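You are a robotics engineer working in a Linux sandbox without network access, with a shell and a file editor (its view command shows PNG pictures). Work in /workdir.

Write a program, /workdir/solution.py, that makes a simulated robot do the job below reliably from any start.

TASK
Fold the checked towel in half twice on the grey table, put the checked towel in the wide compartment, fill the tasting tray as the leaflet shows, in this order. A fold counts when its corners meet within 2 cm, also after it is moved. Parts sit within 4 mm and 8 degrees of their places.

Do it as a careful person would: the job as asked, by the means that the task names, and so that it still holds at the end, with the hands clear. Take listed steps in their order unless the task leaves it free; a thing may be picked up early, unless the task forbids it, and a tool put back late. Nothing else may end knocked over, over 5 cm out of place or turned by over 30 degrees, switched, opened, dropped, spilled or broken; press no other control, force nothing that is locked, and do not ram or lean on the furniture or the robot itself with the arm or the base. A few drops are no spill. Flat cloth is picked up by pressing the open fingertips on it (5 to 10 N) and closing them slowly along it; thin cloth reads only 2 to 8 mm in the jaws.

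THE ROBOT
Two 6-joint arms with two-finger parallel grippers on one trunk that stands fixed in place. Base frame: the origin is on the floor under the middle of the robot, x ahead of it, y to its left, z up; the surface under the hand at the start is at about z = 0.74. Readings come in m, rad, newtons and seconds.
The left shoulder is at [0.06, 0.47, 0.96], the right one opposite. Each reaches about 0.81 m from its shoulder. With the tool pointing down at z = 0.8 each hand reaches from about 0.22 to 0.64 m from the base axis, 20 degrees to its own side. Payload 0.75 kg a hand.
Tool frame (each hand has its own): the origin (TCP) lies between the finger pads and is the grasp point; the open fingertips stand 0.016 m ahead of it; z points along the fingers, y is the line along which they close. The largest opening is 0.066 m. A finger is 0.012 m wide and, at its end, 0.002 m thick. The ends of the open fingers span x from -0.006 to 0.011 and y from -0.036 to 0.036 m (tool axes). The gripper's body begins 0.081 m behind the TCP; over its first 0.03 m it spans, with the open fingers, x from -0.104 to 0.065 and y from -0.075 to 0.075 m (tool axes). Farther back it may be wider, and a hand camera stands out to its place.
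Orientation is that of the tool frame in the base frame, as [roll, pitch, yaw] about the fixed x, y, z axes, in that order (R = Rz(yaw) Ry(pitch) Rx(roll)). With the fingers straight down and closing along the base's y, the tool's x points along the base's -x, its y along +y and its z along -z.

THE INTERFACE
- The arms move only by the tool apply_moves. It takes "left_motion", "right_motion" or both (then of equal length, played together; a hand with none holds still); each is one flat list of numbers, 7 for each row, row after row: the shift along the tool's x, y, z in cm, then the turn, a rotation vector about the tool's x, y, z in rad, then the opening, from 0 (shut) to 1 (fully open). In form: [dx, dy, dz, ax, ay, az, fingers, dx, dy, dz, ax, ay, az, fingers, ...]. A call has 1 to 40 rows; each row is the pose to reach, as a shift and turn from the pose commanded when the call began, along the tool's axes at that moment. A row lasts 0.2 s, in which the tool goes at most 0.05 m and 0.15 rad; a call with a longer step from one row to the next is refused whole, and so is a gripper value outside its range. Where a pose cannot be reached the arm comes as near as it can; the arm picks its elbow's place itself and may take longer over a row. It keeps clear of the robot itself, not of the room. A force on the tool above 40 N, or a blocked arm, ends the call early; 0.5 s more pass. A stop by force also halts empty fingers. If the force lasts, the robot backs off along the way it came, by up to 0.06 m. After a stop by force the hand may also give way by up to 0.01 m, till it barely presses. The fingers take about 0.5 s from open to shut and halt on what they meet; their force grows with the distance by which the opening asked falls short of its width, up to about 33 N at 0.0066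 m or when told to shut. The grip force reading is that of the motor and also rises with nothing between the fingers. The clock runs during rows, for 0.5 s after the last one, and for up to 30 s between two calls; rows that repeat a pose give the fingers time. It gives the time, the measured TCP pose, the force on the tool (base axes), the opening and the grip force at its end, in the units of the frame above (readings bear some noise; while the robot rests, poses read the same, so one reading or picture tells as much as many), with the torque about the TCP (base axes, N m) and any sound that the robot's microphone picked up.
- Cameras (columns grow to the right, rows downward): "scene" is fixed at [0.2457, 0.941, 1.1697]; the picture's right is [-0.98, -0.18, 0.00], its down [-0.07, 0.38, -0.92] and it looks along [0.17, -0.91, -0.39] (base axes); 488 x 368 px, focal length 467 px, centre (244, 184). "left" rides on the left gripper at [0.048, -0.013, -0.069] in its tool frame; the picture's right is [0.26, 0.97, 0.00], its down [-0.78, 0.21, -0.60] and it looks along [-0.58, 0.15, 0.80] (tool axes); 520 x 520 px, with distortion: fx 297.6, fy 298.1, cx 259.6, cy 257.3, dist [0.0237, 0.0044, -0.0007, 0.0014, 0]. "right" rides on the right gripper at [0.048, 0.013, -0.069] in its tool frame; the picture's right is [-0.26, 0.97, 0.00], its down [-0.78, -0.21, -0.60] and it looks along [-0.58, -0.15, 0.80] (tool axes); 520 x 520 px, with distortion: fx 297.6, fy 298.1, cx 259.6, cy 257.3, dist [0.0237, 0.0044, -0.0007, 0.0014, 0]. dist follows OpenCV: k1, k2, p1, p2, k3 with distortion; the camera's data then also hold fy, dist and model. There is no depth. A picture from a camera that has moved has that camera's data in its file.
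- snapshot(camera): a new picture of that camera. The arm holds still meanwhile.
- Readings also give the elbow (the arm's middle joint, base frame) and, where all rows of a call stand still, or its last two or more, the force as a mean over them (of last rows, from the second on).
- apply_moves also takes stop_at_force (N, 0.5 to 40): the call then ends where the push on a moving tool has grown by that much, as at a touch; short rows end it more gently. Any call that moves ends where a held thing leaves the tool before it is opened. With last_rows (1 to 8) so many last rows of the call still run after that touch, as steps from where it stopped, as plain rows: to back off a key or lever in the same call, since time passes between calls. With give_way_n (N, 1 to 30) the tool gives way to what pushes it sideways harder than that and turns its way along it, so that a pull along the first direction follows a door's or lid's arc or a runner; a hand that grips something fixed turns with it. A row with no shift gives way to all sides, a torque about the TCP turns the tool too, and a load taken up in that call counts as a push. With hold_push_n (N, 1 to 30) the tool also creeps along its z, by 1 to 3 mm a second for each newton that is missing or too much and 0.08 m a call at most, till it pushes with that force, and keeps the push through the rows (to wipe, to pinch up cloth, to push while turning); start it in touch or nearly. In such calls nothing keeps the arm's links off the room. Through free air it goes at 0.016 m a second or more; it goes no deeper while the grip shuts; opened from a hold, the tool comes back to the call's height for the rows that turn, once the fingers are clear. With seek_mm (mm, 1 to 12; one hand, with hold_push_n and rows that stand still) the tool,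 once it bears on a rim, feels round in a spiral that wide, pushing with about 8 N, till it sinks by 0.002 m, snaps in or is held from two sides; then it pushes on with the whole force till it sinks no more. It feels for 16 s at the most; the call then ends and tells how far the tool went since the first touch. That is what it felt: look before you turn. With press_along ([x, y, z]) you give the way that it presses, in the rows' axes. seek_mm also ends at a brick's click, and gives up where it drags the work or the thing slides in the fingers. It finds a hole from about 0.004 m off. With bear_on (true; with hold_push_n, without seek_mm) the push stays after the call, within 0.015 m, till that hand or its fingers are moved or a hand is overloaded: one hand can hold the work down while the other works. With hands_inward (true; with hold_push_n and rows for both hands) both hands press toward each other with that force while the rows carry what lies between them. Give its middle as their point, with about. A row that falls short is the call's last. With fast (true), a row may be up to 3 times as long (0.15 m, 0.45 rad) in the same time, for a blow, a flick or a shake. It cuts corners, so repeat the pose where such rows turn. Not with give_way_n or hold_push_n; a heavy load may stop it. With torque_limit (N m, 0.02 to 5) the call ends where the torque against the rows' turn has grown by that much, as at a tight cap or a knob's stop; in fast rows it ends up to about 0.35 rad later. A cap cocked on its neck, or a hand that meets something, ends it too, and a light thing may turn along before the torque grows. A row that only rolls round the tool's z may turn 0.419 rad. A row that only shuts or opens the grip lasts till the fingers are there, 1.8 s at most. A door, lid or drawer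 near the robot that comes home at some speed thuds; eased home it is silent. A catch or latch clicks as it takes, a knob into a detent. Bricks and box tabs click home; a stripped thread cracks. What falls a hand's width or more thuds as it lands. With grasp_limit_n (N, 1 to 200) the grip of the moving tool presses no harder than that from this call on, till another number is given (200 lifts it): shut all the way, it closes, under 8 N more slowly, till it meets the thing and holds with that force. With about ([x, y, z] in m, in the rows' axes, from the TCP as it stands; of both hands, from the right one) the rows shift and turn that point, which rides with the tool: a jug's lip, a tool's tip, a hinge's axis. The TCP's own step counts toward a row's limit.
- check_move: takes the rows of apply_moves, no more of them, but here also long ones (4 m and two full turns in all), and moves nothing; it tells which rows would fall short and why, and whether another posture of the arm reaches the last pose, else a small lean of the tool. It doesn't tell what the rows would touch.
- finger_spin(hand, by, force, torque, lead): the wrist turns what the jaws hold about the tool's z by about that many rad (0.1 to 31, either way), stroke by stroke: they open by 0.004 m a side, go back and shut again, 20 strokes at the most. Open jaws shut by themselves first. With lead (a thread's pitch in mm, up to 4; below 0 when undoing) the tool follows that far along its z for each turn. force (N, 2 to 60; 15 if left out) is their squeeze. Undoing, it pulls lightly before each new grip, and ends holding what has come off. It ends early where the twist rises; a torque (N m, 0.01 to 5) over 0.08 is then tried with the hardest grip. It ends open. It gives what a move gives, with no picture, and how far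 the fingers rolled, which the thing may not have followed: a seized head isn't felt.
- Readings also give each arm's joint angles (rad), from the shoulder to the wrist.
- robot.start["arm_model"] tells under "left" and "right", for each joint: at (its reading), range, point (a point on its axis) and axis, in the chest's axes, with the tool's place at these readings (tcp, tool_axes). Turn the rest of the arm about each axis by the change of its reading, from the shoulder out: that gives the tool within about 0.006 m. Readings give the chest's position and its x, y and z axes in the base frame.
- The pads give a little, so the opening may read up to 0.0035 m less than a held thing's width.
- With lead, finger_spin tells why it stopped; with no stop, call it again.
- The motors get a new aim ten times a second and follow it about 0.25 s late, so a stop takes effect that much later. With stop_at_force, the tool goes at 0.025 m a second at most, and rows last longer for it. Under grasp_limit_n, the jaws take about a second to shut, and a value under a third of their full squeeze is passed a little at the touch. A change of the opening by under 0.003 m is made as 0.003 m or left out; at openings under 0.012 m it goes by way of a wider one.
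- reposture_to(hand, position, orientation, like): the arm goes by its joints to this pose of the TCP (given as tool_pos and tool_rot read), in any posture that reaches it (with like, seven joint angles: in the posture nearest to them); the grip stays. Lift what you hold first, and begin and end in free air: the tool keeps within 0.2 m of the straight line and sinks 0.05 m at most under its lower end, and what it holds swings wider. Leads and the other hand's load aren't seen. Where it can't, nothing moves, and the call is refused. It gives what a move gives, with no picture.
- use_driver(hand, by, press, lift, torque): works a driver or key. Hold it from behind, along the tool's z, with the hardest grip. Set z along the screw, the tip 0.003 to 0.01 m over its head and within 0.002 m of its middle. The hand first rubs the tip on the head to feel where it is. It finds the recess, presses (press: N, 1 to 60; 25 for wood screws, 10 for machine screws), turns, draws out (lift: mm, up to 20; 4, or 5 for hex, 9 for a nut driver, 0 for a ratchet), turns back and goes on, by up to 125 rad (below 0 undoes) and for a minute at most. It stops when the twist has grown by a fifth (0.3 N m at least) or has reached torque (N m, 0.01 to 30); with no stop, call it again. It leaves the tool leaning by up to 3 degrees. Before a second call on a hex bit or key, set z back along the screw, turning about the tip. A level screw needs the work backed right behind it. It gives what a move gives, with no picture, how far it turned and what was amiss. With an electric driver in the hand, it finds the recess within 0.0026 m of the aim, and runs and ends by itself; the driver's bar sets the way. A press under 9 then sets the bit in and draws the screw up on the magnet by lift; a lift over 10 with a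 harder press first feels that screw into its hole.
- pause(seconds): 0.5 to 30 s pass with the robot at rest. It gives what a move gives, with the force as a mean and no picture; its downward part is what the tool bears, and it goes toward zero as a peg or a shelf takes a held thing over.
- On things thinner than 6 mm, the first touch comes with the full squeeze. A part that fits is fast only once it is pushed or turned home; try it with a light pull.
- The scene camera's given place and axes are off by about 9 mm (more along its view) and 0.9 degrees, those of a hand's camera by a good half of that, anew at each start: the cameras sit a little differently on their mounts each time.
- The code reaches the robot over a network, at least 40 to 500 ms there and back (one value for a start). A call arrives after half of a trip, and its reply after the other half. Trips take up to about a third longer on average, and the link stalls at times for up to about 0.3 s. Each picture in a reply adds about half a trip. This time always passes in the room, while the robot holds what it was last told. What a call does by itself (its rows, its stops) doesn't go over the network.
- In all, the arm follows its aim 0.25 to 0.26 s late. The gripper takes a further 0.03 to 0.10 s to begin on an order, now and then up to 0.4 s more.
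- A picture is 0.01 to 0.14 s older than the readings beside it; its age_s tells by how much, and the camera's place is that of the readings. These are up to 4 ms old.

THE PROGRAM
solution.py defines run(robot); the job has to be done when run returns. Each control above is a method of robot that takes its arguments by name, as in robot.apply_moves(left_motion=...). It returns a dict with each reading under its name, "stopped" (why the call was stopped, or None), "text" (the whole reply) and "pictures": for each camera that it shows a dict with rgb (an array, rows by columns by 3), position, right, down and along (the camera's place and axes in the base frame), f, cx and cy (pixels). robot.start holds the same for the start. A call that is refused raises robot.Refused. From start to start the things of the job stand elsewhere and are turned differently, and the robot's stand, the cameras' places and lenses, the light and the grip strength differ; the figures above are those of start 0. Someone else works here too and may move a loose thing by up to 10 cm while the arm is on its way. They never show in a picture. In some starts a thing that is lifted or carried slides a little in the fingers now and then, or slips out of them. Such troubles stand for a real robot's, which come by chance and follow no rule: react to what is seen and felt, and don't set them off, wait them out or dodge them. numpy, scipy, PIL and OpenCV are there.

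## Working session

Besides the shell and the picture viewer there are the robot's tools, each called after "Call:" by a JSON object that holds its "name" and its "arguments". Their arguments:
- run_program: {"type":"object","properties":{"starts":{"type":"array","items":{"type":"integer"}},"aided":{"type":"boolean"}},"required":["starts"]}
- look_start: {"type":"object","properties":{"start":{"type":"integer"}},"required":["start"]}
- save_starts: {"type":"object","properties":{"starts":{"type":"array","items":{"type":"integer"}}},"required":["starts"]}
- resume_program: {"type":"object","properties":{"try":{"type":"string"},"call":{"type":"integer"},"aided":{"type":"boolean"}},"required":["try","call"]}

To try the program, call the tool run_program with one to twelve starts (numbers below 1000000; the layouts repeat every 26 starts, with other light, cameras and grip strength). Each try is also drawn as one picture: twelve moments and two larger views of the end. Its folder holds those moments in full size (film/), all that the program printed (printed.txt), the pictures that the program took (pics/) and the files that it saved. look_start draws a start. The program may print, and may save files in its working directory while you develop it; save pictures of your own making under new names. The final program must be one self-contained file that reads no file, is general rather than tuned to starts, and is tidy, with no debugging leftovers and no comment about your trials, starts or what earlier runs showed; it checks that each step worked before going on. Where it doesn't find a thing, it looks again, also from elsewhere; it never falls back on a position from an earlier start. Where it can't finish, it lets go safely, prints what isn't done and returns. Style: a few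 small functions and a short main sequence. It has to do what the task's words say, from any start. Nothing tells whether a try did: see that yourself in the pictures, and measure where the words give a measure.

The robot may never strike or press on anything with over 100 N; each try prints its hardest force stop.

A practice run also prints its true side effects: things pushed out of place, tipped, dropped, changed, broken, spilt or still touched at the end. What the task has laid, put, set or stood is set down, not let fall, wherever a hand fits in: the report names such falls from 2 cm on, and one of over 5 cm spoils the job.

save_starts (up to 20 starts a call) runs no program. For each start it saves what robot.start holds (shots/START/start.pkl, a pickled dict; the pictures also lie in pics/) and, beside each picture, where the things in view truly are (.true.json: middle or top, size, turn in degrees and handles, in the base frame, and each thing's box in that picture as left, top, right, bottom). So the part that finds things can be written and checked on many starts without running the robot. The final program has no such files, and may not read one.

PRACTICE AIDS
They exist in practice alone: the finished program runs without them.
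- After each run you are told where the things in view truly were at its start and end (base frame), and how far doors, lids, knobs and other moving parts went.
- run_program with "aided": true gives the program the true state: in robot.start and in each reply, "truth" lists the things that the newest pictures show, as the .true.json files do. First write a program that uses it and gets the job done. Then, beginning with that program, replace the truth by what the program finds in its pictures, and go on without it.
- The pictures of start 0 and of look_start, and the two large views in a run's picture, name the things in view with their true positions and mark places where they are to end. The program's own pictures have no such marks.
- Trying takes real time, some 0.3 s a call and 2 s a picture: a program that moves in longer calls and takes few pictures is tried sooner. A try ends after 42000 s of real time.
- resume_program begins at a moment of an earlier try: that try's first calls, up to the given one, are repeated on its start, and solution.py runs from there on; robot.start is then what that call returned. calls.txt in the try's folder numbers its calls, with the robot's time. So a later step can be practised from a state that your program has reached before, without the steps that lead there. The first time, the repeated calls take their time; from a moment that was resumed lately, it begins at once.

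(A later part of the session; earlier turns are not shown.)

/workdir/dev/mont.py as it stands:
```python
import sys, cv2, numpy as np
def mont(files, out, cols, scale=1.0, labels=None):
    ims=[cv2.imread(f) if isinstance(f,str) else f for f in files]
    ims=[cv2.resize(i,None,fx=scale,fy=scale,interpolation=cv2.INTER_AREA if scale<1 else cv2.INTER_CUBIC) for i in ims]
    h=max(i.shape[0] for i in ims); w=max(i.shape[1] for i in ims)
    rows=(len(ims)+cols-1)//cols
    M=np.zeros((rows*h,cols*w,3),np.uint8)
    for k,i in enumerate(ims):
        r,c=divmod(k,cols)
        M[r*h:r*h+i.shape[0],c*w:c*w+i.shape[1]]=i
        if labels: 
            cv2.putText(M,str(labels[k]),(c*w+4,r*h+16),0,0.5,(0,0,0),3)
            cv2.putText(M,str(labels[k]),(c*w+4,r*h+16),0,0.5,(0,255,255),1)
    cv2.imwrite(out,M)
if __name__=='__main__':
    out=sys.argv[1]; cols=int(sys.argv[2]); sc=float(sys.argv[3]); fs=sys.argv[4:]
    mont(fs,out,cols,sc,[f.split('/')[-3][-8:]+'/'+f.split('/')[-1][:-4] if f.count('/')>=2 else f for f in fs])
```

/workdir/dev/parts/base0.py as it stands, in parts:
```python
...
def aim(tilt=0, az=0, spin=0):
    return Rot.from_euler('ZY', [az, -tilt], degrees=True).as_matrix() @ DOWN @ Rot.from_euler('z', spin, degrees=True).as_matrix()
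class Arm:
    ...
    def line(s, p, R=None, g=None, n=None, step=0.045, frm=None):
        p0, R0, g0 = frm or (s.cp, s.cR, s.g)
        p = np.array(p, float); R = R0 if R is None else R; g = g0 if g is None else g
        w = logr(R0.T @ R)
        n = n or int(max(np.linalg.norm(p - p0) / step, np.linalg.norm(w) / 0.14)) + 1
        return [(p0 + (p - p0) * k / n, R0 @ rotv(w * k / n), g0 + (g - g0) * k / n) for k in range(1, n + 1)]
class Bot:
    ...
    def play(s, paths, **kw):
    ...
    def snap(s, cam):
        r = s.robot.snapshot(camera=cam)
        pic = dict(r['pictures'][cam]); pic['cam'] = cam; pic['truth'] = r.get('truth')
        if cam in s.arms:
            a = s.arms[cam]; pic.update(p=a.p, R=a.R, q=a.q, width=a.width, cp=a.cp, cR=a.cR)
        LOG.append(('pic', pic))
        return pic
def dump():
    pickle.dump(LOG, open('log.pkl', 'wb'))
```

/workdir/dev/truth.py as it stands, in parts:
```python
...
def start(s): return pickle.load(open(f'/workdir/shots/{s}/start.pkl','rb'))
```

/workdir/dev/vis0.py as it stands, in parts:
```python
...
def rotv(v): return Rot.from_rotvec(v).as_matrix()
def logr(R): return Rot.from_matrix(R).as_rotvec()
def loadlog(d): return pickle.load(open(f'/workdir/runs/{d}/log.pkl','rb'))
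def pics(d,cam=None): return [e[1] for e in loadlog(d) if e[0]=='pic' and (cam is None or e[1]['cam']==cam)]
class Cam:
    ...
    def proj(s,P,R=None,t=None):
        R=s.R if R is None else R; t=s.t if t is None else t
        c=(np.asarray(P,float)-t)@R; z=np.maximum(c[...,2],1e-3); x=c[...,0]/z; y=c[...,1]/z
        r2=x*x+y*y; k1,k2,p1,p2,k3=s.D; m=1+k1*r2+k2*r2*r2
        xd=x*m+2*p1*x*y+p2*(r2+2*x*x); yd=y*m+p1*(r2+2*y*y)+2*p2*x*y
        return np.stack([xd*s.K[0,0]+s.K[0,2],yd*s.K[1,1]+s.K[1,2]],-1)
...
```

View /workdir/dev/m.png

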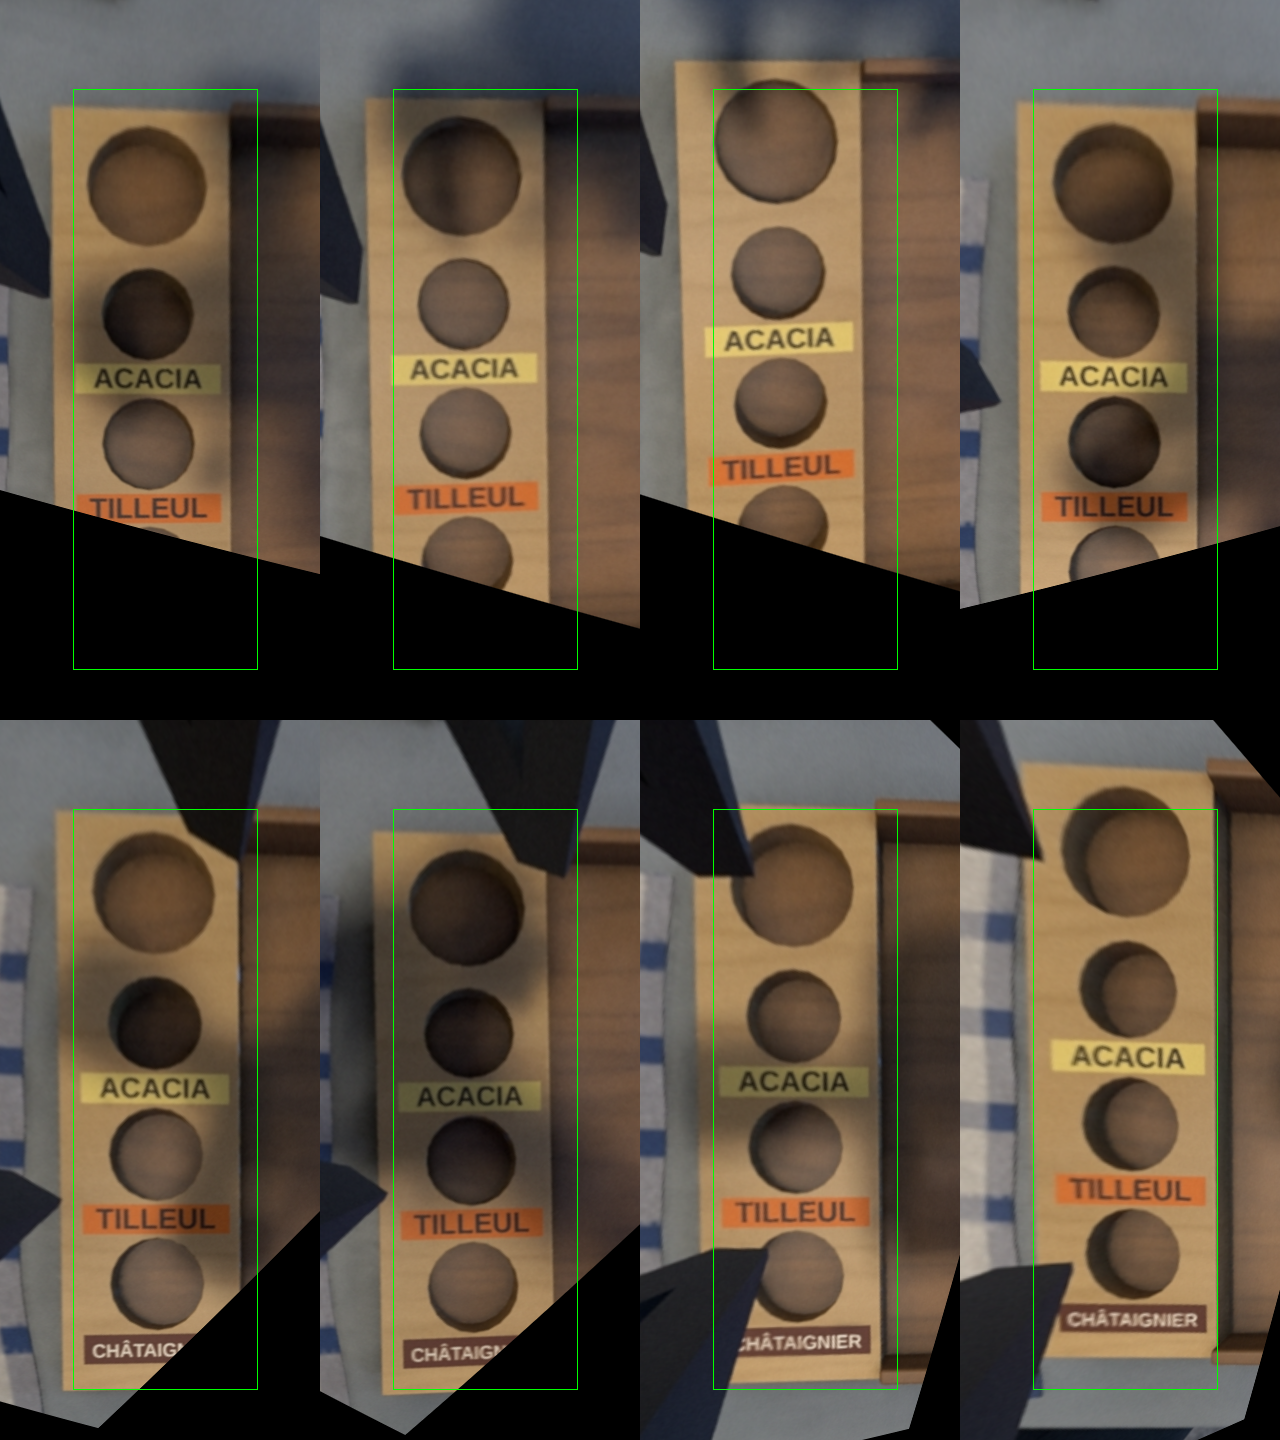

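```bash
cd /workdir/dev; cat > edge0.py <<'E'
from vis0 import *
from scipy.optimize import least_squares
from scipy import ndimage as ndi
def prep(rgb): return cv2.GaussianBlur(np.log(rgb.astype(np.float32)+25),(0,0),0.8)
def circle(c,r,n):
    a=np.arange(n)*2*np.pi/n+0.01
    return np.c_[c[0]+r*np.cos(a),c[1]+r*np.sin(a),np.full(n,c[2])], np.c_[-np.sin(a),np.cos(a),0*a]
def seg(a,b,n):
    a,b=np.array(a,float),np.array(b,float); t=(np.arange(n)+.5)/n
    return a+(b-a)*t[:,None], np.tile((b-a)/np.linalg.norm(b-a),(n,1))
def box(x0,x1,y0,y1,z,nx,ny):
    return [seg((x0,y0,z),(x1,y0,z),nx),seg((x1,y0,z),(x1,y1,z),ny),seg((x1,y1,z),(x0,y1,z),nx),seg((x0,y1,z),(x0,y0,z),ny)]
def cat(L): return np.vstack([l[0] for l in L]),np.vstack([l[1] for l in L])
def search(L,uv,nrm,rng,mask=None):
    s=np.arange(-rng-1,rng+1.01,0.5)
    tan=np.c_[-nrm[:,1],nrm[:,0]]
    prof=0
    for o in (-1.5,0,1.5):
        g=(uv[:,None]+tan[:,None]*o+nrm[:,None]*s[None,:,None]).astype(np.float32)
        prof=prof+cv2.remap(L,g[...,0],g[...,1],cv2.INTER_LINEAR,borderMode=cv2.BORDER_REPLICATE)/3
    G=np.linalg.norm(prof[:,2:]-prof[:,:-2],axis=2); s=s[1:-1]
    pk=(G[:,1:-1]>=G[:,:-2])&(G[:,1:-1]>=G[:,2:])
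    sc=np.where(pk,G[:,1:-1],0)*np.exp(-0.5*(s[1:-1]/(0.8*rng))**2)
    k=sc.argmax(1)+1; i=np.arange(len(uv))
    a,b,c=G[i,k-1],G[i,k],G[i,k+1]
    d=s[k]+0.5*np.clip(0.5*(a-c)/np.minimum(a-2*b+c,-1e-6),-.5,.5)
    ok=(sc.max(1)>0.02)&(uv.min(1)>4)&(uv.max(1)<515)
    if mask is not None:
        u=np.clip(uv.round().astype(int),0,519); ok&=~mask[u[:,1],u[:,0]]
    return d,ok,b
def normals(c,P,Tn,R=None,t=None):
    uv=c.proj(P,R,t); e=c.proj(P+1e-4*Tn,R,t)-uv; e/=np.linalg.norm(e,axis=1,keepdims=True)+1e-12
    return uv,np.c_[e[:,1],-e[:,0]]
def fingermask(cam):
    m=np.zeros((520,520),np.uint8)
    for poly in ([(150,205),(170,245),(110,520),(0,520),(0,280)],[(345,150),(520,160),(520,520),(345,210)]):
        p=np.array(poly)
        if cam=='left': p[:,0]=519-p[:,0]
        cv2.fillPoly(m,[p],1)
    return cv2.dilate(m,np.ones((21,21),np.uint8))>0
E
cat > ba_tray.py <<'E'
from edge0 import *
from mont import mont
names='zb xh0 r0 xh1 r1 xh2 xh3 yh xl1 xl2 xl3 lw ll yb'.split()
g0=np.array([.766,.105,.0305,.040,.0232,-.026,-.092,.102,.0070,-.059,-.125,.0075,.037,.056])
def model(g,tx=.41,ty=-.355,extra=True):
    G=dict(zip(names,g)); z=G['zb']; y=ty+G['yh']
    L=[circle((tx+G['xh0'],y,z),G['r0'],40)]+[circle((tx+G[k],y,z),G['r1'],32) for k in('xh1','xh2','xh3')]
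    for k in ('xl1','xl2','xl3'): L+=box(tx+G[k]-G['lw'],tx+G[k]+G['lw'],y-G['ll'],y+G['ll'],z,3,10)
    L+=box(tx-.145,tx+.145,ty+G['yb'],ty+.148,z,30,10)
    if extra:
        L+=[seg((tx+.145,ty-.148,.77),(tx+.145,ty+.05,.77),15),seg((tx-.145,ty-.148,.77),(tx+.145,ty-.148,.77),15)]
    return cat(L)
def coarse(c,P,Tn,L,mask):
    gx=cv2.Sobel(L,cv2.CV_32F,1,0); gy=cv2.Sobel(L,cv2.CV_32F,0,1)
    uv,n=normals(c,P,Tn)
    best=[]
    J=[cv2.GaussianBlur(np.where(mask,0,a.sum(2)).astype(np.float32),(0,0),1.5) for a in (gx*gx,gx*gy,gy*gy)]
    ok=(uv.min(1)>0)&(uv.max(1)<519); P=P[ok]; n=n[ok]
    sh=np.stack(np.meshgrid(np.arange(-40,41,2),np.arange(-40,41,2)),-1).reshape(-1,2)
    for dz in (-.012,-.006,0,.006,.012):
      for a in (-.04,-.02,0,.02,.04):
        cen=P.mean(0); Q=(P-cen)@rotv([0,0,a]).T+cen+[0,0,dz]
        u=np.clip((c.proj(Q)[None]+sh[:,None]).round().astype(int),0,519)
        v=n[:,0]**2*J[0][u[...,1],u[...,0]]+2*n[:,0]*n[:,1]*J[1][u[...,1],u[...,0]]+n[:,1]**2*J[2][u[...,1],u[...,0]]
        sc=np.minimum(np.sqrt(np.maximum(v,0)),.6).mean(1); k=sc.argmax(); best.append((sc[k],c.proj(Q)+sh[k]))
    tgt=max(best,key=lambda b:b[0])[1]
    f=lambda x:np.r_[(c.proj(P,rotv(x[:3])@c.R,c.t+x[3:])-tgt).ravel(),x[:3]/.03*5,x[3:]/.01*5]
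    return least_squares(f,np.zeros(6)).x
if __name__=='__main__':
  C=[];X=[];LL=[]
  mask=fingermask('right')
  for d in ['004_start0','004_start2','004_start4']:
    for p in pics(d,'right'):
        c=Cam(p); L=prep(c.rgb); C.append(c); LL.append(L); X.append(coarse(c,*model(g0,extra=False),L,mask))
  X=np.array(X); g=g0.copy()
  for it,rng in enumerate([8,6,4,3,3,2.5,2.5]):
    P,Tn=model(g); obs=[]
    for c,L,x in zip(C,LL,X):
        uv,n=normals(c,P,Tn,rotv(x[:3])@c.R,c.t+x[3:]); d,ok,_=search(L,uv,n,rng,mask)
        obs.append((uv+n*d[:,None],n,ok))
    def res(i,x,P):
        c=C[i];u,n,ok=obs[i]; return ((c.proj(P[ok],rotv(x[:3])@c.R,c.t+x[3:])-u[ok])*n[ok]).sum(1)
    for sub in range(4):
        P=model(g)[0]; Pg=[model(g+1e-5*e)[0] for e in np.eye(len(g))]
        H=np.eye(len(g))*1e2;b=np.zeros(len(g));st=[];rr=[]
        for i,x in enumerate(X):
            r=res(i,x,P); w=1/(1+(r/(0.2*rng))**2); rr.append(np.median(abs(r)))
            A=np.array([(res(i,x+1e-6*e,P)-r)/1e-6 for e in np.eye(6)]).T; B=np.array([(res(i,x,Q)-r)/1e-5 for Q in Pg]).T
            AA=A.T@(A*w[:,None]);AB=A.T@(B*w[:,None]);Ar=A.T@(r*w); iA=np.linalg.inv(AA)
            H+=B.T@(B*w[:,None])-AB.T@iA@AB; b+=B.T@(r*w)-AB.T@iA@Ar; st.append((iA,AB,Ar))
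        dg=-np.linalg.solve(H,b)*(it>=2); g+=dg
        for i,(iA,AB,Ar) in enumerate(st): X[i]-=iA@(Ar+AB@dg)
    print(it,np.round(np.median(rr),2),np.round(np.max(rr),2))
  print(dict(zip(names,g.round(4).tolist())))
  pickle.dump((g,X),open('ba_tray.pkl','wb'))
  np.set_printoptions(precision=1,suppress=True,linewidth=200)
  for i,(c,x) in enumerate(zip(C,X)):
    p=c.pic; Rt=rotv(x[:3])@p['R']; tcp=c.t+x[3:]-rotv(x[:3])@(c.t-p['p'])
    print(i%18,'%.2f'%rr[i],'rot base',np.degrees(x[:3]),'rot tool',np.degrees(p['R'].T@x[:3]),'cam mm',x[3:]*1000,'tcp mm',(tcp-p['p'])*1000,'q',np.degrees(p['q'][[0,1,3,4,5,6]]).round())
E
time python3 ba_tray.py
```

```text
0 0.69 2.24
1 0.49 1.86
2 0.18 1.26
3 0.16 0.95
4 0.17 1.05
5 0.16 0.81
6 0.14 0.78
{'zb': 0.7703, 'xh0': 0.1058, 'r0': 0.0301, 'xh1': 0.0408, 'r1': 0.0233, 'xh2': -0.0252, 'xh3': -0.0911, 'yh': 0.1001, 'xl1': 0.008, 'xl2': -0.0582, 'xl3': -0.1243, 'lw': 0.0075, 'll': 0.0371, 'yb': 0.058}
0 0.16 rot base [-3.   0.3 -0.3] rot tool [3.  0.3 0.3] cam mm [7.2 2.3 5.6] tcp mm [ 6.7 -1.7  6.1] q [32. 12. 98.  0. 70. 32.]
1 0.16 rot base [-1.9  0.8 -0.8] rot tool [1.5 0.8 1.4] cam mm [ 6.7 -3.7  5.7] tcp mm [ 5.3 -6.7  5.8] q [ 25.  33.  61.   8. 105.  25.]
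2 0.14 rot base [-4.9  3.3 -1.1] rot tool [3.8 3.2 3.3] cam mm [ 2.3  5.6 -4.2] tcp mm [-2.7 -1.6 -3.5] q [ 22.  53.  30.  13. 121.  27.]
3 0.29 rot base [-1.9 -1.2 -0.2] rot tool [ 1.8 -1.2 -0.5] cam mm [ 9.9 -1.5  6.7] tcp mm [10.8 -3.2  8.6] q [ 49.  -5. 129. -28.  43.  67.]
4 0.78 rot base [ 0.5 -5.1  0.2] rot tool [-0.6 -5.1  0.2] cam mm [-4.3 -3.7  2.7] tcp mm [-2.5 -3.3  9.9] q [ 64.  -6. 142. -61.  41. 111.]
5 0.16 rot base [-2.8  0.5 -0.2] rot tool [2.2 1.9 0. ] cam mm [6.4 3.2 7.4] tcp mm [ 5.9 -0.2  6.3] q [ 34.   5. 109.  -3.  62.   6.]
6 0.21 rot base [-2.   0.7  0.4] rot tool [ 1.1  1.6 -1. ] cam mm [6.3 2.7 5.5] tcp mm [5.6 1.6 3.8] q [ 35.  -7. 135.  -8.  30.  11.]
7 0.15 rot base [-3.4  0.9 -0.3] rot tool [0.9 3.4 0. ] cam mm [4.2 6.2 8.2] tcp mm [3.4 2.  5.6] q [ 33.   5. 109.  -3.  62. -26.]
8 0.25 rot base [-1.5 -0.  -1.1] rot tool [0.4 1.4 1.2] cam mm [ 5.  -2.7  9.3] tcp mm [ 5.2 -5.4  9.1] q [ 40.  27.  78. -10.  91. -19.]
9 0.15 rot base [-2.9  1.3 -0.3] rot tool [-1.3  2.9  0.1] cam mm [2.9 3.6 8.1] tcp mm [ 1.6 -0.1  5.4] q [ 32.   7. 107.  -3.  63. -57.]
10 0.16 rot base [-1.8  3.   1.2] rot tool [-3.2  1.7 -0.2] cam mm [0.1 5.6 6.7] tcp mm [-3.9  4.3  3.8] q [ 12.   1. 120.  23.  54. -92.]
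11 0.15 rot base [-3.1 -0.5 -0.2] rot tool [ 2.4 -2.  -0.1] cam mm [ 6.1 -0.6  3.6] tcp mm [ 6.6 -4.3  5.9] q [ 35.   8. 106.  -3.  63.  66.]
12 0.16 rot base [-2.3  0.4  0.2] rot tool [ 2.3  0.4 -0.4] cam mm [6.7 0.9 5.9] tcp mm [ 6.3 -1.6  6.1] q [ 32.  17. 108.  -3.  51.  34.]
13 0.13 rot base [-2.6  0.3  0. ] rot tool [ 2.6  0.3 -0.2] cam mm [7.3 1.1 5.6] tcp mm [ 6.9 -2.   6. ] q [ 33.  12. 108.  -3.  57.  34.]
14 0.18 rot base [-3.1 -0.1 -0.4] rot tool [ 3.1 -0.1  0.2] cam mm [7.3 2.2 5.4] tcp mm [ 7.3 -1.7  6.3] q [ 37.   4. 105.  -3.  70.  37.]
15 0.13 rot base [-2.7  0.2 -0. ] rot tool [ 2.7  0.2 -0.2] cam mm [7.5 1.4 5.7] tcp mm [ 7.2 -1.8  6.1] q [ 34.  11. 108.  -3.  57.  35.]
16 0.12 rot base [-2.2  0.8  0.4] rot tool [ 1.4  1.8 -0.8] cam mm [6.  2.9 6.3] tcp mm [5.1 1.1 4.7] q [ 33.   7. 121.  -5.  39.   7.]
17 0.12 rot base [-2.2  0.9  0.5] rot tool [ 1.3  1.9 -0.9] cam mm [5.6 3.3 6.6] tcp mm [4.5 1.7 4.9] q [ 32.  13. 120.  -5.  34.   6.]
0 0.12 rot base [ 0.9  2.6 -2.5] rot tool [-0.9  2.7  2.4] cam mm [6.3 3.6 8.7] tcp mm [2.4 2.8 6.4] q [32. 12. 98. -0. 71. 32.]
1 0.11 rot base [ 1.8  2.4 -1.1] rot tool [-2.1  2.4  0.4] cam mm [ 5.8 -1.   9.4] tcp mm [2.2 1.2 8.3] q [ 25.  34.  59.   8. 106.  26.]
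2 0.14 rot base [ 1.8  2.2 -0.3] rot tool [-1.7  2.2 -0.7] cam mm [ 5.  -4.6  9.2] tcp mm [ 1.7 -2.   8.6] q [ 22.  53.  30.  13. 124.  27.]
3 0.15 rot base [ 1.2  2.3 -3.9] rot tool [0.5 2.3 4. ] cam mm [ 7.9 -4.   7.7] tcp mm [ 5.1 -7.8  4.6] q [ 49.  -5. 130. -27.  43.  67.]
4 0.46 rot base [-2.3  0.5 -4.9] rot tool [4.9 0.5 2.3] cam mm [11.8  2.2  6.8] tcp mm [10.2 -5.5  6.7] q [ 64.  -5. 143. -62.  41. 112.]
5 0.10 rot base [ 1.8  2.6 -2.7] rot tool [-2.7  1.5  2.8] cam mm [3.4 2.1 8.1] tcp mm [1.  1.8 6.1] q [ 34.   5. 108.  -3.  63.   5.]
6 0.14 rot base [ 1.6  2.2 -3.5] rot tool [-0.9  1.3  4.2] cam mm [4.5 1.6 6.7] tcp mm [ 4.  -1.3  4.6] q [ 35.  -8. 135.  -9.  30.  11.]
7 0.12 rot base [ 1.7  2.4 -2.7] rot tool [-2.8 -0.1  2.9] cam mm [-0.6  4.   6.2] tcp mm [-1.8  4.1  5.6] q [ 33.   5. 109.  -3.  62. -26.]
8 0.16 rot base [ 0.6  2.6 -2.4] rot tool [-3.1  0.9  1.4] cam mm [0.1 4.5 5.6] tcp mm [-3.1  4.2  4.6] q [ 39.  27.  79. -10.  90. -19.]
9 0.13 rot base [ 2.4  2.7 -2.7] rot tool [-2.7 -2.2  2.8] cam mm [-3.2 -0.3  3.9] tcp mm [-4.1  1.9  5.2] q [ 32.   6. 107.  -3.  63. -57.]
10 0.74 rot base [ 3.4 -0.2 -1.8] rot tool [ 0.9 -3.3  1.9] cam mm [-7.6  3.7 10.6] tcp mm [-5.3  6.  14.8] q [ 12.   1. 120.  23.  53. -92.]
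11 0.11 rot base [ 1.3  2.6 -2.6] rot tool [0.4 2.8 2.7] cam mm [ 7.1 -2.7  8.1] tcp mm [ 2.4 -2.8  5.6] q [ 35.   8. 105.  -3.  63.  66.]
12 0.13 rot base [ 1.8  2.4 -3.2] rot tool [-1.5  2.4  3.3] cam mm [ 7.  -1.   7.7] tcp mm [ 3.5 -1.8  5.1] q [ 32.  16. 108.  -3.  52.  34.]
13 0.13 rot base [ 1.6  2.6 -3.1] rot tool [-1.4  2.6  3.1] cam mm [ 6.8 -0.3  8.3] tcp mm [ 3.  -1.   5.7] q [ 33.  12. 108.  -3.  57.  34.]
14 0.13 rot base [ 1.4  2.6 -2.4] rot tool [-1.3  2.6  2.4] cam mm [5.4 0.9 8.3] tcp mm [1.7 0.5 5.7] q [ 36.   3. 105.  -3.  70.  37.]
15 0.12 rot base [ 1.5  2.6 -2.9] rot tool [-1.2  2.6  3.1] cam mm [ 6.7 -0.   8.5] tcp mm [ 3.  -0.9  5.8] q [ 34.  11. 107.  -3.  57.  35.]
16 0.10 rot base [ 1.6  2.3 -3.4] rot tool [-1.7  1.3  3.8] cam mm [4.4 1.5 7. ] tcp mm [ 3.1 -0.4  5. ] q [ 33.   7. 121.  -5.  39.   7.]
17 0.12 rot base [ 1.5  2.2 -3.6] rot tool [-1.5  1.3  4. ] cam mm [4.9 1.1 6.7] tcp mm [ 3.9 -1.2  4.9] q [ 32.  13. 120.  -5.  34.   6.]
0 0.10 rot base [ 0.  -0.5  3.4] rot tool [ 0.  -0.5 -3.4] cam mm [ 4.8 -6.1  6.2] tcp mm [ 6.1 -3.2  6.6] q [32. 12. 98.  0. 71. 32.]
1 0.16 rot base [ 0.8 -0.2  3. ] rot tool [ 0.3 -0.3 -3. ] cam mm [ 5.8 -4.   4.5] tcp mm [ 6.8 -1.7  4.4] q [ 25.  33.  60.   8. 105.  25.]
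2 0.18 rot base [ 1.3 -0.3  2.6] rot tool [ 0.2 -0.3 -2.9] cam mm [ 5.1 -3.5  3.7] tcp mm [ 6.1 -1.2  3.4] q [ 22.  53.  29.  13. 125.  27.]
3 0.10 rot base [-0.8 -0.3  3.5] rot tool [-0.7 -0.3 -3.5] cam mm [ 4.5 -8.2  8.6] tcp mm [ 5.5 -4.3  9.1] q [ 49.  -5. 129. -27.  43.  67.]
4 0.18 rot base [-1.2  0.   3.3] rot tool [-1.2  0.1 -3.3] cam mm [  3.4 -10.3  10. ] tcp mm [ 4.1 -6.2 10.1] q [ 64.  -6. 143. -61.  41. 112.]
5 0.09 rot base [-0.2 -0.3  3.5] rot tool [ 0.1 -0.3 -3.5] cam mm [ 7.2 -2.7  7.2] tcp mm [6.7 0.2 7.4] q [ 34.   5. 109.  -3.  63.   5.]
6 0.12 rot base [-0.7 -0.9  3.3] rot tool [-0.3 -0.6 -3.5] cam mm [ 6.2 -4.1  8.3] tcp mm [ 5.5 -0.6  9.1] q [ 35.  -8. 135.  -9.  30.  11.]
7 0.14 rot base [-0.7 -0.4  3.4] rot tool [ 0.6  0.2 -3.4] cam mm [6.  3.4 7.2] tcp mm [4.4 4.9 7.1] q [ 33.   5. 109.  -3.  63. -26.]
8 0.18 rot base [-0.9  0.5  3.3] rot tool [ 1.   0.8 -3.2] cam mm [6.4 6.4 4.8] tcp mm [5.  6.7 4.3] q [ 40.  27.  79. -10.  90. -19.]
9 0.14 rot base [-0.5 -0.2  3.5] rot tool [ 0.2  0.2 -3.5] cam mm [4.4 5.6 6.9] tcp mm [1.8 6.  6.5] q [ 32.   6. 107.  -3.  63. -57.]
10 0.14 rot base [-0.3 -1.3  3. ] rot tool [ 0.2  0.  -3.3] cam mm [3.5 4.  8.4] tcp mm [1.  4.5 8.4] q [ 12.   1. 120.  23.  53. -92.]
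11 0.13 rot base [-0.2 -0.8  3.5] rot tool [-0.4 -0.7 -3.5] cam mm [ 0.5 -9.   6.2] tcp mm [ 3.5 -6.7  6.9] q [ 35.   8. 105.  -3.  64.  66.]
12 0.13 rot base [ 0.1 -0.5  3.4] rot tool [-0.4 -0.5 -3.4] cam mm [ 4.8 -7.5  7.2] tcp mm [ 6.  -4.1  7.6] q [ 32.  16. 108.  -3.  52.  34.]
13 0.09 rot base [ 0.  -0.4  3.5] rot tool [-0.3 -0.4 -3.4] cam mm [ 5.  -7.3  7.1] tcp mm [ 6.2 -4.1  7.4] q [ 33.  12. 108.  -3.  57.  35.]
14 0.09 rot base [-0.3 -0.4  3.4] rot tool [ 0.1 -0.5 -3.4] cam mm [ 5.1 -5.9  6.7] tcp mm [ 6.3 -3.1  7.1] q [ 36.   3. 105.  -3.  69.  37.]
15 0.10 rot base [-0.2 -0.4  3.4] rot tool [-0.1 -0.4 -3.5] cam mm [ 4.9 -6.7  7. ] tcp mm [ 6.1 -3.7  7.4] q [ 34.  11. 108.  -3.  57.  35.]
16 0.12 rot base [-0.4 -0.6  3.5] rot tool [-0.2 -0.5 -3.5] cam mm [ 6.3 -3.9  7.8] tcp mm [ 5.8 -0.5  8.3] q [ 34.   7. 121.  -5.  39.   7.]
17 0.12 rot base [-0.5 -0.6  3.5] rot tool [-0.1 -0.5 -3.5] cam mm [ 6.3 -3.4  8.1] tcp mm [ 5.7 -0.1  8.6] q [ 32.  13. 120.  -5.  34.   6.]
real	0m32.084s
user	0m30.900s
sys	0m1.275s
```

```bash
cd /workdir/dev; cat > kin0.py <<'E'
from vis0 import *
class Kin:
    def __init__(s,m,chest=(0,0,.96)):
        k=[0,1,3,4,5,6]; s.k=k
        s.at=np.array(m['at'])[k]; s.pt=np.array(m['point'])[k]+chest; s.ax=np.array(m['axis'])[k]; s.ax/=np.linalg.norm(s.ax,axis=1,keepdims=True)
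        s.tcp=np.array(m['tcp'])+chest; s.R0=Rot.from_matrix(np.array(m['tool_axes']).T).as_matrix(); s.rng=np.array(m['range'])[k]
    def fk(s,q):
        R=np.eye(3);t=np.zeros(3);A=[];P=[]
        for i in range(6):
            A.append(R@s.ax[i]);P.append(R@s.pt[i]+t)
            Ri=rotv(s.ax[i]*(q[i]-s.at[i])); t=t+R@(s.pt[i]-Ri@s.pt[i]); R=R@Ri
        p=R@s.tcp+t; A=np.array(A);P=np.array(P)
        return p,R@s.R0,np.vstack([np.cross(A,p-P).T,A.T])
    def ik(s,p,R,q):
        q=np.array(q,float)
        for _ in range(30):
            pp,RR,J=s.fk(q); e=np.r_[p-pp,logr(R@RR.T)]
            if np.linalg.norm(e)<1e-6:break
            q+=np.linalg.solve(J.T@J+1e-6*np.eye(6),J.T@e).clip(-.3,.3)
        return q
E
python3 - <<'E'
from kin0 import *
from scipy.optimize import least_squares
np.set_printoptions(precision=1,suppress=True,linewidth=200)
g,X=pickle.load(open('ba_tray.pkl','rb'))
for j,d in enumerate(['004_start0','004_start2','004_start4']):
    log=loadlog(d); K=Kin(log[0][1]['arm_model']['right']); P=pics(d,'right'); x=X[18*j:18*j+18]
    good=[i for i in range(18) if (j,i) not in [(0,4),(0,2),(1,4),(1,10)]]
    C=[Cam(p) for p in P]; Q=[p['q'][K.k] for p in P]; F=[K.fk(q) for q in Q]
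    print(d,'fk err',np.abs(np.array([f[0]-p['p'] for f,p in zip(F,P)])).max(0)*1000, 'cam in tool',(P[0]['R'].T@(C[0].t-P[0]['p']))*1000,(P[7]['R'].T@(C[7].t-P[7]['p']))*1000)
    def pred(a,i,mode):
        p=P[i];c=C[i];J=F[i][2]
        e=J@a[:6]; w=e[3:]; dp=e[:3]
        if mode=='rotonly': dp=dp*0
        if mode=='sep': dp=J[:3,:3]@a[15:18]
        dc=dp+np.cross(w,c.t-p['p'])+p['R']@a[9:12]+a[12:15]
        return np.r_[w+p['R']@a[6:9],dc]
    for mode in ['joint','rotonly','sep']:
        def f(a):
            r=[]
            for i in good:
                e=pred(a,i,mode)-x[i]; r+=list(e[:3]/.004)+list(e[3:]/.001)
            return np.r_[r,a[:6]/.05,a[6:9]/.008,a[9:12]/.005,a[12:14]/.0005,a[14]/.005,a[15:18]/.02]
        s=least_squares(f,np.zeros(18),loss='soft_l1'); a=s.x
        E=np.array([pred(a,i,mode)-x[i] for i in good])
        print(' ',mode,'cost %.0f'%s.cost,'dq',np.degrees(a[:6]),'camrot',np.degrees(a[6:9]),'camt',a[9:12]*1000,'base',a[12:15]*1000,np.degrees(a[15:]),'rms',np.degrees(E[:,:3].std(0)),E[:,3:].std(0)*1000)
    if j==2:
      for hand in ['right']:
        prev=None
        for p in pics(d,hand):
            q=p['q'][K.k]; qc=K.ik(p['cp'],p['cR'],q)
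            print(np.degrees(q-(prev if prev is not None else q)).round(), np.array2string(np.degrees(q-qc),precision=2),(p['p']-p['cp'])*1000); prev=q
E
```

```text
004_start0 fk err [0.5 0.5 0.6] cam in tool [ 48.1  11.6 -70. ] [ 48.4  12.3 -69.9]
  joint cost 54 dq [ 0.4  1.1 -1.7 -2.7  2.9  1.7] camrot [-0.6 -0.3  0. ] camt [-4.   0.8 -0.5] base [0.5 1.2 4.2] [0. 0. 0.] rms [0.6 0.1 0.1] [0.7 2.6 1.2]
  rotonly cost 69 dq [-0.5  0.2  0.2 -2.6  2.   0.8] camrot [-0.6 -0.4  0. ] camt [-4.6 -0.5  3.1] base [ 1.1 -1.9  8.3] [0. 0. 0.] rms [0.5 0.2 0.1] [1.6 2.7 2. ]
  sep cost 60 dq [-0.5  0.2  0.2 -2.6  2.   0.8] camrot [-0.6 -0.4  0. ] camt [-4.1  0.9  4.4] base [0.3 0.3 5.7] [-0.6 -0.7  0.2] rms [0.5 0.2 0.1] [1.4 2.4 1.7]
004_start2 fk err [0.4 0.5 0.6] cam in tool [ 47.   12.8 -69.7] [ 47.2  12.4 -69.7]
  joint cost 36 dq [-1.1 -0.2 -0.4  3.1  1.9  0.3] camrot [ 0.  -0.2 -0. ] camt [-5.2  1.   1.5] base [ 2.1 -0.6  4.2] [0. 0. 0.] rms [0.4 0.1 0.1] [0.4 1.6 0.4]
  rotonly cost 60 dq [-0.  -0.2 -0.2  3.2  1.7  1.3] camrot [ 0.1 -0.1  0. ] camt [-2.6  0.3  1.7] base [-0.  -0.9  6.8] [0. 0. 0.] rms [0.3 0.1 0. ] [1.8 2.7 1.7]
  sep cost 50 dq [-0.  -0.2 -0.2  3.2  1.7  1.3] camrot [ 0.1 -0.2  0. ] camt [-4.2  1.7  2.8] base [ 0.1 -0.  -0.7] [-0.2 -1.8  0.8] rms [0.3 0.1 0.1] [1.  2.8 1. ]
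004_start4 fk err [0.6 0.5 0.5] cam in tool [ 47.9  13.2 -70. ] [ 47.2  12.9 -69.7]
  joint cost 27 dq [ 0.3 -0.6  0.7 -0.5 -0.5 -2.8] camrot [-0.2  0.1 -0. ] camt [-7.6 -3.5 -1.3] base [ 0.8 -0.4  4.6] [0. 0. 0.] rms [0.3 0.1 0.1] [0.5 1.4 0.3]
  rotonly cost 26 dq [ 0.8  0.   0.  -0.4 -0.5 -2.4] camrot [-0.2  0.1 -0. ] camt [-6.8 -3.  -2.7] base [-0.3 -0.6  4.1] [0. 0. 0.] rms [0.3 0.1 0.1] [0.6 1.4 0.4]
  sep cost 22 dq [ 0.8  0.   0.  -0.4 -0.5 -2.4] camrot [-0.2  0.1 -0. ] camt [-7.4 -3.  -2.3] base [ 0.3 -0.   4.6] [ 0.  -0.2  0.3] rms [0.3 0.1 0.1] [0.4 1.2 0.3]
[0. 0. 0. 0. 0. 0.] [-0.23  0.36 -1.15  0.09  1.75 -0.28] [ 1.  -1.3  3.3]
[ -7.  22. -38.   8.  34.  -6.] [-0.03  0.17 -0.27 -0.08  0.8  -0.13] [-1.  -1.2  0.6]
[ -3.  20. -31.   4.  20.   1.] [  1.11 -33.45  34.38 -21.58 -33.29 -20.81] [-17.4  -1.2   6.5]
[ 27. -58. 100. -40. -82.  40.] [ 4.1  -1.79  5.23 -7.98 -3.26  9.99] [-14.7  -1.7  -8.4]
[ 15.  -1.  13. -34.  -2.  45.] [  5.42   0.33   3.94 -10.82   1.7   15.2 ] [-12.7   0.   -5.6]
[ -30.   11.  -34.   58.   22. -106.] [ 2.76 -5.19  7.75 -3.21 -6.18  3.93] [-19.8  -2.3  -2.5]
[  1. -13.  27.  -6. -33.   6.] [ 3.35 -2.46  5.42 -7.91 -5.79  8.85] [-13.7  -0.8  -7. ]
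[ -2.  12. -27.   6.  33. -37.] [ 2.53 -5.14  7.53 -2.67 -5.95  3.62] [-20.1  -1.9  -2.5]
[  7.  22. -30.  -7.  27.   7.] [ 2.34 -5.76  9.09 -2.05 -6.49  3.5 ] [-18.8  -1.6   0.7]
[ -8. -20.  28.   6. -27. -38.] [ 2.73 -4.08  6.81 -3.28 -5.99  3.96] [-16.7  -0.   -5.8]
[-20.  -5.  13.  27. -10. -35.] [ 1.09 -4.16  6.5   0.43 -6.13 -1.7 ] [-15.7  -0.1  -4.8]
[ 23.   7. -15. -26.  10. 158.] [ 2.68 -4.99  7.68 -3.13 -6.06  3.74] [-19.1  -2.7  -2.3]
[ -3.   9.   3.  -0. -12. -32.] [ 2.12 -3.85  5.55 -3.23 -5.83  3.85] [-10.2   1.1   3.3]
[ 1. -4.  0.  0.  5.  1.] [ 2.29 -3.03  6.78 -3.23 -6.39  3.66] [-15.5  -2.2 -10.1]
[ 3. -9. -4.  0. 13.  3.] [ 3.18 -4.46  8.25 -3.23 -6.15  3.92] [-22.2  -2.5 -11.7]
[ -3.   7.   3.   0. -12.  -2.] [ 2.69 -4.52  6.2  -3.23 -5.93  4.24] [-14.2   1.9   3.1]
[ -0.  -4.  13.  -2. -18. -28.] [ 2.82 -2.37  5.37 -5.15 -5.73  6.11] [-13.    0.1  -6. ]
[-1.  6. -1.  0. -5. -1.] [ 2.31 -3.06  5.78 -5.28 -5.96  5.86] [-13.5  -1.8  -0.8]
```

```bash
cd /workdir
cat > dev/mkid.py <<'E'
import pickle
d={}
for s in range(40):
    st=pickle.load(open(f'/workdir/shots/{s}/start.pkl','rb')); d[s]=[round(float(x),3) for x in st['pictures']['scene']['position']]
print('IDS =',d)
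print('''def start_id(robot):
    p=np.array(robot.start['pictures']['scene']['position'])
    return min(IDS,key=lambda k:np.linalg.norm(p-IDS[k]))''')
E
python3 dev/mkid.py > dev/parts/ids.py
cat > dev/parts/exp2.py <<'E'
def tw(b):
    for t in b.last['truth']:
        if t['name']=='checked towel': return t
def show(b,tag):
    t=tw(b)
    print(tag,'t',b.last['time'],[ (a.p.round(4).tolist(),a.width,a.gf,a.f.round(1).tolist()) for a in (b.L,b.Rt)])
    if t: print('    ',t['own_corners'],t['top_z'],t['lies_open'])
def run(robot):
    b = Bot(robot); L, R = b.L, b.Rt
    T = {t['name']: t for t in robot.start['truth']}
    C = np.array(T['checked towel']['own_corners'])
    sid=start_id(robot)
    az,g,ix,iy={0:(0,1.0,.02,.045),7:(0,.5,.015,.025),8:(90,.6,.008,.02),24:(90,.6,.035,.02),26:(45,.6,.022,.022),33:(0,.6,.02,.008)}[sid]
    try:
        P={R:C[1]+[-ix,iy,0],L:C[2]+[-ix,-iy,0]}; Q={R:C[0]+[ix,iy,0],L:C[3]+[ix,-iy,0]}
        O={R:aim(0,az),L:aim(0,-az)}
        def both(f,**kw):
            p={a:f(a) for a in (L,R)}; n=max(len(v) for v in p.values())
            return b.play(p,**kw)
        up=lambda p,z:np.array([p[0],p[1],z])
        both(lambda a:a.line(up(P[a],.9),O[a],g,n=16))
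        both(lambda a:a.line(up(P[a],.775),n=5)+a.line(up(P[a],.762),n=3,frm=(up(P[a],.775),a.cR,a.g)))
        b.snap('right'); show(b,'above')
        r=both(lambda a:a.line(a.cp,n=10)+a.line(a.cp,g=0,n=12)+[(a.cp,a.cR,0)]*3,hold_push_n=7)
        print(r['text']); show(b,'pinched'); b.snap('right')
        for a in (L,R): a.cp=a.p.copy()-[0,0,.005]
        both(lambda a:a.line(up(P[a],.80),n=5)); show(b,'lifted'); b.snap('right'); b.snap('scene')
        def arc(a,t0,t1,n):
            return [(up(P[a]+(Q[a]-P[a])*(1-np.cos(t))/2,.767+.085*np.sin(t)),a.cR,0) for t in np.linspace(t0,t1,n)]
        both(lambda a:arc(a,.5,np.pi/2,7)); show(b,'mid'); b.snap('scene')
        both(lambda a:arc(a,np.pi/2,np.pi,12)+arc(a,np.pi,np.pi,2)); show(b,'end'); b.snap('scene'); b.snap('right')
        both(lambda a:a.line(a.cp,g=g,n=6)); show(b,'open')
        both(lambda a:a.line(a.cp+[0,0,.08],n=6)); show(b,'up')
        both(lambda a:a.line(np.array([.27,a.cp[1]*.7,.95]),aim(-10),1)); show(b,'look')
        b.snap('right'); b.snap('left'); b.snap('scene')
    finally:
        dump()
E
cat dev/parts/base0.py dev/parts/ids.py dev/parts/exp2.py > solution.py
```

```text
(no output)
```

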